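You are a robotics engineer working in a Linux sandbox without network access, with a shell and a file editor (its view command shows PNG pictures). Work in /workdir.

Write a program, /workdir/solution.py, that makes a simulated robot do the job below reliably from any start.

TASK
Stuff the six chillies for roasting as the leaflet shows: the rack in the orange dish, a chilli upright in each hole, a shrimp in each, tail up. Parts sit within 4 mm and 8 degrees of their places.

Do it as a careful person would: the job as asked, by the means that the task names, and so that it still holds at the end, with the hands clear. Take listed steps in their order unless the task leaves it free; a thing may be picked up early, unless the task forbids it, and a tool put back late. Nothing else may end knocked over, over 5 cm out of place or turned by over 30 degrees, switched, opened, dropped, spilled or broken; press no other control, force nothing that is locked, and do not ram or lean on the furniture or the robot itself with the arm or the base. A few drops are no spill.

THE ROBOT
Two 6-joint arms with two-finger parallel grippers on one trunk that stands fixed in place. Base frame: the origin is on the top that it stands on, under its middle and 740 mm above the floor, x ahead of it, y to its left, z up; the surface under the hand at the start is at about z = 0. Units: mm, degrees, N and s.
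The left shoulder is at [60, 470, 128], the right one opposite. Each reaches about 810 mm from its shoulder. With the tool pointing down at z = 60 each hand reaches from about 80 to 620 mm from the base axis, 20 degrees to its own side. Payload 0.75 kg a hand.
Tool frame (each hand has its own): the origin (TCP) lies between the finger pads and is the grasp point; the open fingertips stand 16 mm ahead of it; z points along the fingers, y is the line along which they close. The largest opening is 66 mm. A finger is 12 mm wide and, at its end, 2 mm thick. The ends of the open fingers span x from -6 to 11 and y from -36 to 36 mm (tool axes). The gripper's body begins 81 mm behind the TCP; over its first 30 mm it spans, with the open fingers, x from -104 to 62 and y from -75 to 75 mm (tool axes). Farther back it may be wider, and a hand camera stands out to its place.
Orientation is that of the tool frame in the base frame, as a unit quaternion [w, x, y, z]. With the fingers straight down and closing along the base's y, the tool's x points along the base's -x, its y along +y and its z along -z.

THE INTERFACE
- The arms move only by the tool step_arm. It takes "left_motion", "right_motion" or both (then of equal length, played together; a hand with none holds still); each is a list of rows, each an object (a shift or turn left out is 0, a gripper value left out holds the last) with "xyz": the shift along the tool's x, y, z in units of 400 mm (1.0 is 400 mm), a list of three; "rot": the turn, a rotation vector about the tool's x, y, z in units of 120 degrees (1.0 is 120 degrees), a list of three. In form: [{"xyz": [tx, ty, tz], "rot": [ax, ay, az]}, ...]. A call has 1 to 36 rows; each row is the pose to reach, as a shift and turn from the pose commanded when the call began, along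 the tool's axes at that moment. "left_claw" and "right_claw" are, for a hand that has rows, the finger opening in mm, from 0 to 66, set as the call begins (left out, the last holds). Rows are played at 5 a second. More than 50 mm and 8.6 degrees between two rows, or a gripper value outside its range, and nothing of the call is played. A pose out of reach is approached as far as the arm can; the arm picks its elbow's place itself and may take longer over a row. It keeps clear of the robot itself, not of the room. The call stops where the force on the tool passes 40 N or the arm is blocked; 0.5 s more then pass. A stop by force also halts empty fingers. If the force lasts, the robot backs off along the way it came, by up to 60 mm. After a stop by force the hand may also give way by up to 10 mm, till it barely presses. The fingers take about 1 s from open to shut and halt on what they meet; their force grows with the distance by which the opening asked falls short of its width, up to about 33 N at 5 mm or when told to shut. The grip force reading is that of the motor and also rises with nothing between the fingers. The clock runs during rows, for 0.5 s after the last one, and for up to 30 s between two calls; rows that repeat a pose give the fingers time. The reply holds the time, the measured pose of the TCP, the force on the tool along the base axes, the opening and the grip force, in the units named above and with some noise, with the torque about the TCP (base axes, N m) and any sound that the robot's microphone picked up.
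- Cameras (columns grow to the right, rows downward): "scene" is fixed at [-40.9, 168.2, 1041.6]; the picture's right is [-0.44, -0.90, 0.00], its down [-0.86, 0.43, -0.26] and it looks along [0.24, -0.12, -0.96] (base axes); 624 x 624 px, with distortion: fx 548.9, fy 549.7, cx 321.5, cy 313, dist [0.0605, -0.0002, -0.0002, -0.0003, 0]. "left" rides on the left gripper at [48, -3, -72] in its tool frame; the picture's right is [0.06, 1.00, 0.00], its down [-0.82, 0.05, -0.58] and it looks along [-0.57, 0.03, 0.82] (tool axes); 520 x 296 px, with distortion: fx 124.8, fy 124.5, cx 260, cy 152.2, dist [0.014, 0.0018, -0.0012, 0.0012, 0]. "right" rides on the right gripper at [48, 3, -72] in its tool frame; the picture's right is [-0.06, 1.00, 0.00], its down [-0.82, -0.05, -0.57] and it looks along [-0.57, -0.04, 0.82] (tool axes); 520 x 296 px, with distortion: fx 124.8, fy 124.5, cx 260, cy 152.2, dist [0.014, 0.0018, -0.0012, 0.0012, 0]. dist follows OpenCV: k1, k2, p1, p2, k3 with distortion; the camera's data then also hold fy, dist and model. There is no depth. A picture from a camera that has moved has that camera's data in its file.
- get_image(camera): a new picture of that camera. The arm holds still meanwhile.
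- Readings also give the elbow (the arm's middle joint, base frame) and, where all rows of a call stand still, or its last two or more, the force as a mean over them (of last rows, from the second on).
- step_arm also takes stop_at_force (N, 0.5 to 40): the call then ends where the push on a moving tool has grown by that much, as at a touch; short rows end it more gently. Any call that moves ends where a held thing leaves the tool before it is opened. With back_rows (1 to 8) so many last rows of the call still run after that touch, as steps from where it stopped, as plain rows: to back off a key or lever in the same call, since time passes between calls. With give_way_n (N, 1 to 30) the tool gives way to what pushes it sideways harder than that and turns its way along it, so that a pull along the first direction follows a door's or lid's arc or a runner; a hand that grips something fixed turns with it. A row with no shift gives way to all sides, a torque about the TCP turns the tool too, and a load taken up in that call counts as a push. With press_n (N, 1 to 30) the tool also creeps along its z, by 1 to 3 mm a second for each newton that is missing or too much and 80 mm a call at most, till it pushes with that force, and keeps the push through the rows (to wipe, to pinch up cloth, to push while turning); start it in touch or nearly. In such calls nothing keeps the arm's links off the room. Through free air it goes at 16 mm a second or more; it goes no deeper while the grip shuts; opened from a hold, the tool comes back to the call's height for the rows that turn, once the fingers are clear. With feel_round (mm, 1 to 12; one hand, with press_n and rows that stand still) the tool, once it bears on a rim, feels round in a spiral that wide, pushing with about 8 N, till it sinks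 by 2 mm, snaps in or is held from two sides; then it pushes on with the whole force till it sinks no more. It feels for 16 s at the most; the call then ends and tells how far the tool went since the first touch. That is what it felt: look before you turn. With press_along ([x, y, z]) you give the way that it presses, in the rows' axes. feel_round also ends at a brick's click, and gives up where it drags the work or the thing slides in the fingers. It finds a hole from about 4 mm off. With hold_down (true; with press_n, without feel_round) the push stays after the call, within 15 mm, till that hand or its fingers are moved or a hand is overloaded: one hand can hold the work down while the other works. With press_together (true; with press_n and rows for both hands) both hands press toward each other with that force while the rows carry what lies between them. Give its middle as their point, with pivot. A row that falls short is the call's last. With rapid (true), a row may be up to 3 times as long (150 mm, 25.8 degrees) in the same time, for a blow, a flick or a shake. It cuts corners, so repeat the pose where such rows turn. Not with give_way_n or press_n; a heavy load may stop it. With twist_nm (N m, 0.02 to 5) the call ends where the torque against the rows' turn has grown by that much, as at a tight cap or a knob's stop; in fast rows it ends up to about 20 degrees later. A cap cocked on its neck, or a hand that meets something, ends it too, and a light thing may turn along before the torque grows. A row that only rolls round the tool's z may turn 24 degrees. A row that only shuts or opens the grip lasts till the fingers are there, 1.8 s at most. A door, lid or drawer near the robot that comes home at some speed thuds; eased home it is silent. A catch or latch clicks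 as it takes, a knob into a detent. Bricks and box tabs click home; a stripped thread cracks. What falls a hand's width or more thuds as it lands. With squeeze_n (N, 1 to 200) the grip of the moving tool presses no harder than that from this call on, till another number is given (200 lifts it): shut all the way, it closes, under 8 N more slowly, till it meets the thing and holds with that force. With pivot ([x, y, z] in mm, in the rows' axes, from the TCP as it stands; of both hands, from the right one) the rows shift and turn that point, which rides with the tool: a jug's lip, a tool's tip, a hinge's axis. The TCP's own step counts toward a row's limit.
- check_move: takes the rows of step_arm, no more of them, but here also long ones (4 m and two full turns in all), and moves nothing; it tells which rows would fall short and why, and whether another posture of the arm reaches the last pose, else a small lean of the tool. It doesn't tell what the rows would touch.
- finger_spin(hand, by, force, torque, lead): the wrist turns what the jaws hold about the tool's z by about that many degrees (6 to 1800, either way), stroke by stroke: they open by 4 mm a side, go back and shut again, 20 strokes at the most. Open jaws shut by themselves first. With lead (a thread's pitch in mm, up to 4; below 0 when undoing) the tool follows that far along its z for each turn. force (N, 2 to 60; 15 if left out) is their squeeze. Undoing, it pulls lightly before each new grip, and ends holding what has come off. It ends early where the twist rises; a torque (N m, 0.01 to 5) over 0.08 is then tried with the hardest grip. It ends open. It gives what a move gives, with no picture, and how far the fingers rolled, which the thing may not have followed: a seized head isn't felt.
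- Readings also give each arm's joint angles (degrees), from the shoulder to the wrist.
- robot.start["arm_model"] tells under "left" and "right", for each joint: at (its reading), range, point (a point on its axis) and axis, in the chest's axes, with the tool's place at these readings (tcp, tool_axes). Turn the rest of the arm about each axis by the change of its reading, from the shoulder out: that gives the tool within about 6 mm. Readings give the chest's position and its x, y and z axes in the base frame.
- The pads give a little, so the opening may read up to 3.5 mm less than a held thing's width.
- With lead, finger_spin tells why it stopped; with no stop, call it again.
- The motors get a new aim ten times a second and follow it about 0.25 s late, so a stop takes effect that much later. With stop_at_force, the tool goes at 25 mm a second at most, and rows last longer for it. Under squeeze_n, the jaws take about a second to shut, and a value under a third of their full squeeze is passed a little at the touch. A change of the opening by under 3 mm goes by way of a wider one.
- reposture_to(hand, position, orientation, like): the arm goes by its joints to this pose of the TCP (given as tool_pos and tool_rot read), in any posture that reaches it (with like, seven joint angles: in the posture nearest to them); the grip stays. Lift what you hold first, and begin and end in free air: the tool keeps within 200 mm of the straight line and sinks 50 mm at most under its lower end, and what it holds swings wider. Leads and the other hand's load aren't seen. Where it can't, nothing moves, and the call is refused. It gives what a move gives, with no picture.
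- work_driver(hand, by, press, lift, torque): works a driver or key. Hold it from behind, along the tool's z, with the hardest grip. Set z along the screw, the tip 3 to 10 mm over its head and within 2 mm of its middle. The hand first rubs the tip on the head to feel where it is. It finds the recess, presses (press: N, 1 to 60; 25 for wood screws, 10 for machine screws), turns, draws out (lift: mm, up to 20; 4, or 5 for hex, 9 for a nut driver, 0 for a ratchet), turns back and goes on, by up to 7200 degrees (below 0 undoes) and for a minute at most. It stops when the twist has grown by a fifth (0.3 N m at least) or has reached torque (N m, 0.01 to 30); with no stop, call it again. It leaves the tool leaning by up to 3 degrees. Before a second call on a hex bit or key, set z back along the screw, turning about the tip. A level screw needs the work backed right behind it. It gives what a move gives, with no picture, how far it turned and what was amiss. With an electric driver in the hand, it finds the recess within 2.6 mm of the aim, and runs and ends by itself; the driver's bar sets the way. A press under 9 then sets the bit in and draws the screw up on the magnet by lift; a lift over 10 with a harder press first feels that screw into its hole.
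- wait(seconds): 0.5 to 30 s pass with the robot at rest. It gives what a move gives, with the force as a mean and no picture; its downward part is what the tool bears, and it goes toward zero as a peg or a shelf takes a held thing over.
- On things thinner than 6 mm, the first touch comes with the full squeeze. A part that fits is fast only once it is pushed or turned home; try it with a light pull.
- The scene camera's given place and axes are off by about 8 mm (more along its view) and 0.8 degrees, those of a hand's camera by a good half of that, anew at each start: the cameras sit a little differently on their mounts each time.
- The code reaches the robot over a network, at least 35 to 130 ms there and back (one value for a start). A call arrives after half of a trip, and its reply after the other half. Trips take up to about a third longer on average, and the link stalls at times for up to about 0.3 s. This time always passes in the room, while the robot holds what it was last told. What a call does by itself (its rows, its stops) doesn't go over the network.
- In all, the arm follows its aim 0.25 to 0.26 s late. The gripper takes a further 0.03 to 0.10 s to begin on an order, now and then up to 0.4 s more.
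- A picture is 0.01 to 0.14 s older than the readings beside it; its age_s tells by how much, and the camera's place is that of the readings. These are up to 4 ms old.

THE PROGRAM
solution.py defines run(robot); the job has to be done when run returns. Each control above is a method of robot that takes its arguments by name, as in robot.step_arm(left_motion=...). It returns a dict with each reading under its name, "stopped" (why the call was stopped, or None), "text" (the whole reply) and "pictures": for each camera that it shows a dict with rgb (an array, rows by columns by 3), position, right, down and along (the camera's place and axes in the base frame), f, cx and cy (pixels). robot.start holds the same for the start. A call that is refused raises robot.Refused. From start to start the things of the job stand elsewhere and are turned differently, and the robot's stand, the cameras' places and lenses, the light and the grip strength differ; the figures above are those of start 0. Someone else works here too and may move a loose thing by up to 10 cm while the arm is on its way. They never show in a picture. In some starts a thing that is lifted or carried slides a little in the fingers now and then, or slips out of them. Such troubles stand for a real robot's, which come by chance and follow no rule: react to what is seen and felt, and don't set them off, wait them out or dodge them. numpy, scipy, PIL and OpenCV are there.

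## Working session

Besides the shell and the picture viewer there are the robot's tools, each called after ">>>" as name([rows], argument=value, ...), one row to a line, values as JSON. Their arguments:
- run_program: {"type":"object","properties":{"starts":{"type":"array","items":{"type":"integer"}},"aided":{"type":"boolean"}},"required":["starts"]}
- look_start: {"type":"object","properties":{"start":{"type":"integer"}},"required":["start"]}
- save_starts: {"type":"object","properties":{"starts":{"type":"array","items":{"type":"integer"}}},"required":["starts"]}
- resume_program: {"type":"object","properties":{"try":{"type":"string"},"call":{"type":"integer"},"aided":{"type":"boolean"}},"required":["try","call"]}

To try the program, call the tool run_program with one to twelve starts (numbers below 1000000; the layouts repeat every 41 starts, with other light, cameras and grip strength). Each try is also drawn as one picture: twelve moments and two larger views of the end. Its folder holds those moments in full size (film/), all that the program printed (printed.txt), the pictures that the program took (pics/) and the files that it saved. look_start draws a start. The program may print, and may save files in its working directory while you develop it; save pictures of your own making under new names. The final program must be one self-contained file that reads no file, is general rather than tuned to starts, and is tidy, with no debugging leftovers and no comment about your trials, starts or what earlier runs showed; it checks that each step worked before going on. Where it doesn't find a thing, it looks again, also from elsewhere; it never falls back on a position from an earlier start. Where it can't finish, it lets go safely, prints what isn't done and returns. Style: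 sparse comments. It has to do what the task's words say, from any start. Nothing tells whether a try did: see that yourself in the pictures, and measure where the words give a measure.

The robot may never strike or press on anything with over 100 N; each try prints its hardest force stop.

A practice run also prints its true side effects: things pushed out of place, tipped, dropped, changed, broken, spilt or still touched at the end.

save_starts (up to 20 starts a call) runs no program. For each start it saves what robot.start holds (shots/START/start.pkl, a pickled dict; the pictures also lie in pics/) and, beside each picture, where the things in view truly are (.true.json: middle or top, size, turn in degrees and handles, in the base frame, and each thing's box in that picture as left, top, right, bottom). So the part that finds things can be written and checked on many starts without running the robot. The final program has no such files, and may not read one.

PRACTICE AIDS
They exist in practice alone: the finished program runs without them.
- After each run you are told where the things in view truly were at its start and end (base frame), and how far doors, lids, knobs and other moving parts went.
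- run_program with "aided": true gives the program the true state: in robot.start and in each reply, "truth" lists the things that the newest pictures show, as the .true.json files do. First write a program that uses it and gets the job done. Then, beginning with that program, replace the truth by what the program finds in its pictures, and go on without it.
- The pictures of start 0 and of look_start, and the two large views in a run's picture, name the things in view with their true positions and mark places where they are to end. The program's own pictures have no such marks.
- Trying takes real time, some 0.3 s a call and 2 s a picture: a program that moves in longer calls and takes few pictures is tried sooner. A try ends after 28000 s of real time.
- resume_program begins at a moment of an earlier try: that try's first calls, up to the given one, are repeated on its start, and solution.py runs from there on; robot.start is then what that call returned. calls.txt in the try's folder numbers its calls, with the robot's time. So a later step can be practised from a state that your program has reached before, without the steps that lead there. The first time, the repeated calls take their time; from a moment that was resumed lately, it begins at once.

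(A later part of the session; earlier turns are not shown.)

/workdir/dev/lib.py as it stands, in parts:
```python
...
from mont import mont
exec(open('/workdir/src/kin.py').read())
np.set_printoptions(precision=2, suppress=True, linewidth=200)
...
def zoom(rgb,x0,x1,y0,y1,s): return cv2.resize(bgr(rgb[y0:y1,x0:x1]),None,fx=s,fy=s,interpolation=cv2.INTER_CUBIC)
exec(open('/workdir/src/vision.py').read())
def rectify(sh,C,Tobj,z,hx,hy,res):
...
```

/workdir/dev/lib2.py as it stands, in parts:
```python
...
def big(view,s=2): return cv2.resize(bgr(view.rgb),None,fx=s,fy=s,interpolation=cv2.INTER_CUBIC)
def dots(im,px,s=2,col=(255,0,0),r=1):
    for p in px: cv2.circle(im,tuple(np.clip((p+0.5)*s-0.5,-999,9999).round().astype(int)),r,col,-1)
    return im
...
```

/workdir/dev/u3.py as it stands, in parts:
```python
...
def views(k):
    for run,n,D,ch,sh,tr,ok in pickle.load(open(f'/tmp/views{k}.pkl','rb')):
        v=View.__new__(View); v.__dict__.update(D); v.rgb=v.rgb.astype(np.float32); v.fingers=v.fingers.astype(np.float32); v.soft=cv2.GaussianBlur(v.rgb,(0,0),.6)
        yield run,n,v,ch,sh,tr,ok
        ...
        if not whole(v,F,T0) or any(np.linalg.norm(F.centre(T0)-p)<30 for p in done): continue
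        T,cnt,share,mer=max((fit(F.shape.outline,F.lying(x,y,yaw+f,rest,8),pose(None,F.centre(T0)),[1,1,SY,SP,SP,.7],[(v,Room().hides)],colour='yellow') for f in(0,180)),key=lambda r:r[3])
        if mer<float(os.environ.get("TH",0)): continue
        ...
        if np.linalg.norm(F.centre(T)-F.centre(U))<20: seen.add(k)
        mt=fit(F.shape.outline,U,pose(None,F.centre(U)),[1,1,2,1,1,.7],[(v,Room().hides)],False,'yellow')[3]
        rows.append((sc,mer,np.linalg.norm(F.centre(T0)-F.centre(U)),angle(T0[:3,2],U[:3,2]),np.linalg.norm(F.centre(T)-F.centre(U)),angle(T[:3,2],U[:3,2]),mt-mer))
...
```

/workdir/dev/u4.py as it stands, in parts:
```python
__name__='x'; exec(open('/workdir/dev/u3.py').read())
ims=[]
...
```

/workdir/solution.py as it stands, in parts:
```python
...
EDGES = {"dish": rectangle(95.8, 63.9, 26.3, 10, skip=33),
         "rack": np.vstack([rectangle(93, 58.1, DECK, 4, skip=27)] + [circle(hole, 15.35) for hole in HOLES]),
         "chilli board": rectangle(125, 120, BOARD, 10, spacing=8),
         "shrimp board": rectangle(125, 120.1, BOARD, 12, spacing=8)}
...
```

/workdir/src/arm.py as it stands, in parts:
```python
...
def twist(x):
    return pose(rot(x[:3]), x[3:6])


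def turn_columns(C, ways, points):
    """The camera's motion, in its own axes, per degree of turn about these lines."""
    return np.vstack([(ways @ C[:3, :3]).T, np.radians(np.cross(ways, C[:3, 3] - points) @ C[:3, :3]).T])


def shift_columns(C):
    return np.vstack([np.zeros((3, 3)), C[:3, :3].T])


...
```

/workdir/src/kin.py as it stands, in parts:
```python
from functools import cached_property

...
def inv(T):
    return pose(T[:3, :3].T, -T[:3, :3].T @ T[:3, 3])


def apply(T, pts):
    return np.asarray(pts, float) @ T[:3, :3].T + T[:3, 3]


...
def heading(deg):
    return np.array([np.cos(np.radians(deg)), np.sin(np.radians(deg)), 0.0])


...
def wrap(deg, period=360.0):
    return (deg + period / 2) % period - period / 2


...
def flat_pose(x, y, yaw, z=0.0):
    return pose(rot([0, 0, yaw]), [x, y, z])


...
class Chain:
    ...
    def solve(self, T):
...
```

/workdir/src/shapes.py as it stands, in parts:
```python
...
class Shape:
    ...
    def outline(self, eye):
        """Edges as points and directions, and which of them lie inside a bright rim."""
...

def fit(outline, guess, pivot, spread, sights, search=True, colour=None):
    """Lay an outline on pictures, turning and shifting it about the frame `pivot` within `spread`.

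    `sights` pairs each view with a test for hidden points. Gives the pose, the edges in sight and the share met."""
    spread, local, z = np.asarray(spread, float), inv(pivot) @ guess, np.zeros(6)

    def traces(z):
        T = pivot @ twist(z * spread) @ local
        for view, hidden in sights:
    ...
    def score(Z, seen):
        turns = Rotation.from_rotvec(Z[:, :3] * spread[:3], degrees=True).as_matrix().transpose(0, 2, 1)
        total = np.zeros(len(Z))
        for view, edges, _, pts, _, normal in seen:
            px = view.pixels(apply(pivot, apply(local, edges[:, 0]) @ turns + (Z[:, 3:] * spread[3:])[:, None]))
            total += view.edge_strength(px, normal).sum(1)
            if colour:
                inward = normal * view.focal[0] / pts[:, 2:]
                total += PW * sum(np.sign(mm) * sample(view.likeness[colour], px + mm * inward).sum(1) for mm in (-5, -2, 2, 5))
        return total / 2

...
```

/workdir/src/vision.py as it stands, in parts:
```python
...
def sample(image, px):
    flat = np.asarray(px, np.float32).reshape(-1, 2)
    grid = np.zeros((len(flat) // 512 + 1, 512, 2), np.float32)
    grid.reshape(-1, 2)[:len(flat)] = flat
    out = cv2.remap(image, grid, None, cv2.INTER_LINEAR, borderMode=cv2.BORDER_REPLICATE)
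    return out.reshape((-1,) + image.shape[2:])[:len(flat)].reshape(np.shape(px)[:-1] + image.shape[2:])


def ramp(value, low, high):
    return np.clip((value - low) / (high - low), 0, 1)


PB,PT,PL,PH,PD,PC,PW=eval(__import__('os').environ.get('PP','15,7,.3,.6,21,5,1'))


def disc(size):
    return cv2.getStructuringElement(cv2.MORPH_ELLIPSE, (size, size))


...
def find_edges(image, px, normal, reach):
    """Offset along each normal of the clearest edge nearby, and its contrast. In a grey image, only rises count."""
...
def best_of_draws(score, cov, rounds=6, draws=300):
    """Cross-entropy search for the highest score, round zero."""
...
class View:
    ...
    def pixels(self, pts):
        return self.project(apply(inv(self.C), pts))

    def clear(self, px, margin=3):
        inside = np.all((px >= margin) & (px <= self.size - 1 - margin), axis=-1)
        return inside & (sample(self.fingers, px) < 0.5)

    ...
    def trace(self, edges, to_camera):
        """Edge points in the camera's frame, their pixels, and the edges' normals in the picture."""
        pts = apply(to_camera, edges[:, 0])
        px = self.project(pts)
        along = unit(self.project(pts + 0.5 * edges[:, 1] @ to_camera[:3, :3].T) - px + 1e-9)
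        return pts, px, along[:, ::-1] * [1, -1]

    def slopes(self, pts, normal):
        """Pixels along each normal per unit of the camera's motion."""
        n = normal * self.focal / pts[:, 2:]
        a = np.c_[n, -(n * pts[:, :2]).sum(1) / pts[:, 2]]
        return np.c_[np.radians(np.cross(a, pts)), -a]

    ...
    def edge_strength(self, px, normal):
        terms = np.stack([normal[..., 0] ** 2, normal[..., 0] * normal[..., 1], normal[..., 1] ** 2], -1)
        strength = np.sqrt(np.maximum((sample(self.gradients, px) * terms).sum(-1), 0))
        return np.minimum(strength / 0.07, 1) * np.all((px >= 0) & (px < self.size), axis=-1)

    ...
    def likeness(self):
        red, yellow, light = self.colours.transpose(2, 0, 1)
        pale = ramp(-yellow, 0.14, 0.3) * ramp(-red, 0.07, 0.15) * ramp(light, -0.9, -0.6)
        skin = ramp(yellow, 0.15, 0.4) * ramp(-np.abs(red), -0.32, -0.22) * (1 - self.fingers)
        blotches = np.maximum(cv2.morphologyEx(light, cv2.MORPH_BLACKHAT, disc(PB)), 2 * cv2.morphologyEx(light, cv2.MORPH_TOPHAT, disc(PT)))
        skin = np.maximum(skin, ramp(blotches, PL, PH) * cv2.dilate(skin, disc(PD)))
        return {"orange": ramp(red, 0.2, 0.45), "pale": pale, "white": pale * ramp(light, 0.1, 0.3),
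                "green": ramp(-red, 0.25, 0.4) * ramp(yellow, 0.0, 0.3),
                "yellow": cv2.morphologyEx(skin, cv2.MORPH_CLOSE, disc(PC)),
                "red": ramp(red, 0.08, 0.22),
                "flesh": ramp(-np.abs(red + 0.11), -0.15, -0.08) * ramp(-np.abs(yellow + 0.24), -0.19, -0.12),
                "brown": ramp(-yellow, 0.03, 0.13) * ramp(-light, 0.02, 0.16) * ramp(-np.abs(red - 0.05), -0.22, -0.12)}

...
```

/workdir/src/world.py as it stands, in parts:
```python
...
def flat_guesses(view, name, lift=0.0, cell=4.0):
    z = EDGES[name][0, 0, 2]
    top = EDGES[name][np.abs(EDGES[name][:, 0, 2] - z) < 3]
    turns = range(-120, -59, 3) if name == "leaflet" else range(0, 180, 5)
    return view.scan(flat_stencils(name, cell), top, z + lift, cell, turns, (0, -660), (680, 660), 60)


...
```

```bash
cd /workdir; python3 - <<'E'
p='/workdir/src/shapes.py'; s=open(p).read()
s=s.replace("for view, edges, _, pts, _, normal in seen:","for view, edges, rim, pts, _, normal in seen:")
s=s.replace("""                total += PW * sum(np.sign(mm) * sample(view.likeness[colour], px + mm * inward).sum(1) for mm in (-5, -2, 2, 5))
""","""                contrast = sum(np.sign(mm) * sample(view.likeness[colour], px + mm * inward) for mm in (-5, -2, 2, 5))
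                total += PW * contrast[:, ~rim].sum(1) * len(rim) / max(np.sum(~rim), 20)
""")
open(p,'w').write(s)
p='/workdir/src/vision.py'; s=open(p).read()
s=s.replace("ramp(-np.abs(red), -0.32, -0.22) * (1 - self.fingers)","ramp(-np.abs(red + 0.1), -0.42, -0.32) * (1 - self.fingers)")
open(p,'w').write(s)
E
for pp in 15,7,.6,.9,15,5,.5 15,7,.45,.75,17,5,.5  ; do echo == $pp; export PP=$pp TH=.66; (python3 dev/u3.py 0 > /tmp/a & python3 dev/u3.py 1 > /tmp/b; wait); sed -n '1p;6p;9p' /tmp/a; sed -n '1,3p;6,9p' /tmp/b; done; TH=0 python3 dev/u3.py 0 | sed -n '1p;9p'
```

```text
== 15,7,.6,.9,15,5,.5
n 71 good 55 missed [] flipped 0
e [0.15 0.65 1.48 4.27 8.86]
false 0  
n 74 good 57 missed [('14', 9), ('14', 12), ('7', 12)] flipped 1
scan [0.46 0.52 0.59 0.64 0.69]
share [0.68 0.73 0.81 0.9  0.97]
e [0.13 0.5  1.6  4.02 5.43]
a [  0.05   0.3    1.01   3.56 133.87]
dm [-0.21 -0.02  0.    0.03  0.13]
false 0  
== 15,7,.45,.75,17,5,.5
n 70 good 55 missed [] flipped 0
e [0.16 0.57 1.5  4.29 5.72]
false 0  
n 76 good 57 missed [('14', 9), ('7', 12)] flipped 1
scan [0.37 0.51 0.6  0.66 0.7 ]
share [0.66 0.74 0.84 0.92 1.01]
e [0.12 0.53 1.64 4.2  8.39]
a [  0.07   0.33   1.04   4.61 132.95]
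dm [-0.22 -0.04 -0.    0.03  0.15]
false 0  
n 71 good 55 missed [] flipped 0
false 1 [0.21 0.21 0.21 0.21 0.21] [0.43 0.43 0.43 0.43 0.43]
```

```bash
cd /workdir; python3 - <<'E'
p='/workdir/src/vision.py'; s=open(p).read()
s=s.replace("PB,PT,PL,PH,PD,PC,PW=eval(__import__('os').environ.get('PP','15,7,.3,.6,21,5,1'))\n\n\n","")
s=s.replace("disc(PB)","disc(15)").replace("disc(PT)","disc(7)").replace("PL, PH","0.5, 0.8").replace("disc(PD)","disc(15)").replace("disc(PC)","disc(5)")
open(p,'w').write(s)
p='/workdir/src/shapes.py'; s=open(p).read()
a=s.index("def fit(")
s=s[:a]+'''Fit = namedtuple("Fit", "T count quality")


def fit(outline, guess, pivot, spread, sights, colour=None, search=True):
    """Lay an outline on pictures, turning and shifting it about the frame `pivot` within `spread`.

    `sights` pairs each view with a test for hidden points; `colour` is one that fills the outline."""
    spread, local, z = np.asarray(spread, float), inv(pivot) @ guess, np.zeros(6)

    def traces(z):
        T = pivot @ twist(z * spread) @ local
        for view, hidden in sights:
            edges, rim = outline(apply(inv(T), view.C[:3, 3]))
            pts, px, normal = view.trace(edges, inv(view.C) @ T)
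            ok = view.clear(px, 2) & (pts[:, 2] > 0.4 * np.linalg.norm(pts, axis=1)) & ~hidden(view.C[:3, 3], apply(T, edges[:, 0]))
            if ok.any():
                yield view, edges[ok], rim[ok], pts[ok], px[ok], normal[ok]

    def filling(view, rim, pts, px, normal):
        if colour is None:
            return 0.0
        inward = normal * view.focal[0] / pts[:, 2:]
        contrast = sum(np.sign(mm) * sample(view.likeness[colour], px + mm * inward) for mm in (-5, -2, 2, 5))
        return 0.5 * contrast[..., ~rim].sum(-1) * len(rim) / max(np.sum(~rim), 20)

    def score(Z):
        turns = Rotation.from_rotvec(Z[:, :3] * spread[:3], degrees=True).as_matrix().transpose(0, 2, 1)
        total = np.zeros(len(Z))
        for view, edges, rim, pts, _, normal in seen:
            px = view.pixels(apply(pivot, apply(local, edges[:, 0]) @ turns + (Z[:, 3:] * spread[3:])[:, None]))
            total += view.edge_strength(px, normal).sum(1) + filling(view, rim, pts, px, normal)
        return total / 2

    if search:
        seen = list(traces(z))
        z = best_of_draws(score, 1.3 * np.eye(6), rounds=5, draws=200)
    for reach in (3, 3, 2, 2, 1.5):
        H, g, count, merit = np.eye(6), -z, 0, 0.0
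        centre = apply(pivot, z[3:] * spread[3:])
        for view, _, rim, pts, px, normal in traces(z):
            offset, contrast = np.where(rim, find_edges(view.glow, px, normal, reach), find_edges(view.soft, px, normal, reach))
            moves = np.c_[turn_columns(view.C, pivot[:3, :3].T, centre), shift_columns(view.C) @ pivot[:3, :3]]
            J = -view.slopes(pts, normal) @ moves * spread
            weight = (contrast > 0.07) / (1 + (4 * offset / reach) ** 2)
            H, g, count = H + J.T @ (J * weight[:, None]), g + J.T @ (weight * offset), count + len(px)
            met = np.sum((contrast > 0.07) & (np.abs(offset) < 0.9))
            merit += met if colour is None else 0.5 * met + 0.7 * filling(view, rim, pts, px, normal)
        z = z + np.linalg.solve(H, g)
    return Fit(pivot @ twist(z * spread) @ local, count, merit / max(count, 1))
'''
open(p,'w').write(s)
p='/workdir/src/kin.py'; s=open(p).read()
s=s.replace("from functools","from collections import namedtuple\nfrom functools")
open(p,'w').write(s)
p='/workdir/dev/u3.py'; s=open(p).read()
s=s.replace("T,cnt,share,mer=max(","T,cnt,mer=max(").replace("key=lambda r:r[3]","key=lambda r:r[2]").replace("False,'yellow')[3]","'yellow',False)[2]")
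open(p,'w').write(s)
E
for th in 0 .7; do export TH=$th; (python3 dev/u3.py 0 > /tmp/a & python3 dev/u3.py 1 > /tmp/b; wait); sed -n '1p;3p;6p;9p' /tmp/a; sed -n '1,3p;6,9p' /tmp/b; done
```

```text
n 71 good 54 missed [] flipped 0
share [0.36 0.72 0.83 0.96 1.05]
e [ 0.15  0.64  1.55  4.33 14.13]
false 1 [0.21 0.21 0.21 0.21 0.21] [0.25 0.25 0.25 0.25 0.25]
n 78 good 57 missed [('14', 9), ('7', 12)] flipped 2
scan [0.37 0.51 0.59 0.65 0.7 ]
share [0.48 0.7  0.84 0.96 1.08]
e [ 0.11  0.53  1.66  4.27 14.61]
a [  0.09   0.3    1.09   4.69 132.72]
dm [-0.37 -0.07 -0.01  0.04  0.31]
false 3 [0.21 0.23 0.32 0.33 0.34] [0.21 0.24 0.37 0.37 0.37]
n 65 good 51 missed [('15', 9), ('30', 12), ('5', 9), ('5', 12)] flipped 0
share [0.71 0.74 0.84 0.98 1.05]
e [0.15 0.66 1.48 4.25 6.34]
false 0  
n 71 good 56 missed [('14', 9), ('14', 9), ('14', 12), ('29', 9), ('31', 12), ('7', 12), ('7', 13)] flipped 0
scan [0.47 0.51 0.6  0.65 0.7 ]
share [0.7  0.75 0.85 0.97 1.08]
e [0.11 0.53 1.56 4.21 5.44]
a [0.09 0.27 1.03 3.54 5.93]
dm [-0.37 -0.07 -0.01  0.03  0.07]
false 0  
```

```bash
cd /workdir; cat > dev/u5.py <<'E'
__name__='x'; exec(open('/workdir/dev/u3.py').read())
ims=[]
for run,n,v,ch,sh,tr,ok in views(0):
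    t=tr['chilli leaflet']; c=np.array(t['centre'])-96.5*heading(t['yaw']+90); T=flat_pose(c[0],c[1],t['yaw'])
    g=flat_guesses(v,'leaflet')
    if g and g[0][0]>.36: print(run,n,f'{g[0][0]:.2f}',apply(inv(T),[g[0][1],g[0][2],0])[:2].round(),wrap(g[0][3]-t['yaw']),end=' | ')
    if (run,n) in(('1',3),('1',4),('5',12),('15',8)):
        ims.append(dots(big(v,2),v.pixels(apply(T,EDGES['leaflet'][:,0])),2,(255,0,0),1)[:500,150:900])
cv2.imwrite('v/a.png',np.vstack([np.hstack(ims[i:i+2]) for i in(0,2)])); print(t)
E
python3 dev/u5.py
```

```text
1 1 0.54 [ -90. -134.] -3.0 | 1 2 0.55 [-114. -138.] 0.0 | 1 3 0.71 [-2.  6.] 0.0 | 1 4 0.47 [ 414. -338.] 9.0 | 1 5 0.46 [ -54. -126.] -9.0 | 1 6 0.57 [  54. -134.] 0.0 | 1 7 0.42 [250.   6.] 0.0 | 1 8 0.43 [ 134. -154.] -9.0 | 1 9 0.60 [ -86. -138.] 0.0 | 1 10 0.56 [-106. -138.] 0.0 | 1 11 0.72 [-2.  6.] 0.0 | 1 12 0.41 [-82.   6.] 0.0 | 1 13 0.50 [ -98. -134.] 0.0 | 1 14 0.54 [2. 6.] 0.0 | 1 15 0.52 [-94.   6.] 3.0 | 1 16 0.54 [-114. -134.] 0.0 | 15 1 0.63 [  41. -141.] -4.0 | 15 2 0.57 [  69. -140.] -4.0 | 15 3 0.69 [-4.  5.] 2.0 | 15 4 0.50 [ 431. -404.] -10.0 | 15 5 0.39 [ 447. -403.] -10.0 | 15 6 0.52 [  81. -140.] -4.0 | 15 9 0.57 [ 181. -136.] 2.0 | 15 10 0.39 [  77. -144.] -1.0 | 15 11 0.69 [0. 1.] 2.0 | 15 12 0.44 [ -55. -145.] 2.0 | 15 13 0.53 [ 109. -135.] 2.0 | 15 14 0.50 [  93. -139.] -4.0 | 15 15 0.49 [ -27. -144.] 5.0 | 15 16 0.53 [ 153. -133.] 2.0 | 22 1 0.64 [-105. -136.] -4.0 | 22 2 0.58 [ -85. -144.] -1.0 | 22 3 0.66 [6. 8.] 2.0 | 22 4 0.45 [98.  7.] -1.0 | 22 5 0.52 [ -33. -138.] -4.0 | 22 6 0.58 [-101. -140.] -1.0 | 22 7 0.47 [ 482. -328.] 8.0 | 22 8 0.55 [ -29. -138.] -4.0 | 22 9 0.62 [ -25. -146.] 2.0 | 22 10 0.60 [ 343. -349.] 8.0 | 22 11 0.68 [10.  4.] 2.0 | 22 13 0.55 [ -65. -139.] 2.0 | 22 14 0.58 [ -65.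 -143.] 2.0 | 22 15 0.44 [-250.    3.] -1.0 | 22 16 0.50 [-133. -141.] 2.0 | 30 1 0.64 [ 296. -309.] 8.0 | 30 2 0.57 [ 220. -319.] 11.0 | 30 3 0.80 [1. 4.] -1.0 | 30 4 0.69 [ 268. -312.] 11.0 | 30 5 0.50 [209.   5.] -1.0 | 30 6 0.63 [-7.  9.] -1.0 | 30 7 0.56 [125.   2.] -1.0 | 30 8 0.52 [-10.  13.] -4.0 | 30 9 0.52 [-161. -157.] 5.0 | 30 10 0.69 [ 228. -320.] 11.0 | 30 11 0.84 [1. 4.] -1.0 | 30 13 0.43 [ -49. -139.] 5.0 | 30 14 0.53 [ -17. -127.] 11.0 | 30 16 0.45 [-197. -120.] -7.0 | 5 1 0.74 [-32.   2.] -1.0 | 5 2 0.51 [120.  -0.] -4.0 | 5 3 0.91 [-8.  3.] -1.0 | 5 4 0.60 [ 359. -404.] -10.0 | 5 5 0.38 [ 359. -400.] -10.0 | 5 6 0.51 [  90. -170.] -16.0 | 5 8 0.38 [ 258. -384.] -10.0 | 5 9 0.53 [-176.    5.] -1.0 | 5 10 0.53 [64.  6.] -4.0 | 5 11 0.90 [-8.  3.] -1.0 | 5 12 0.57 [-48.   6.] -1.0 | 5 13 0.56 [-104.    8.] -1.0 | 5 14 0.57 [ 338. -397.] -10.0 | 5 15 0.44 [16.  4.] 2.0 | 5 16 0.44 [ -63. -135.] -10.0 | {'name': 'chilli leaflet', 'centre': [625.0, 141.0, 133.0], 'size': [420.0, 193.0, 265.0], 'yaw': -92.0, 'tilt': 0, 'foot_top_z': [0.0, 265.0]}
```

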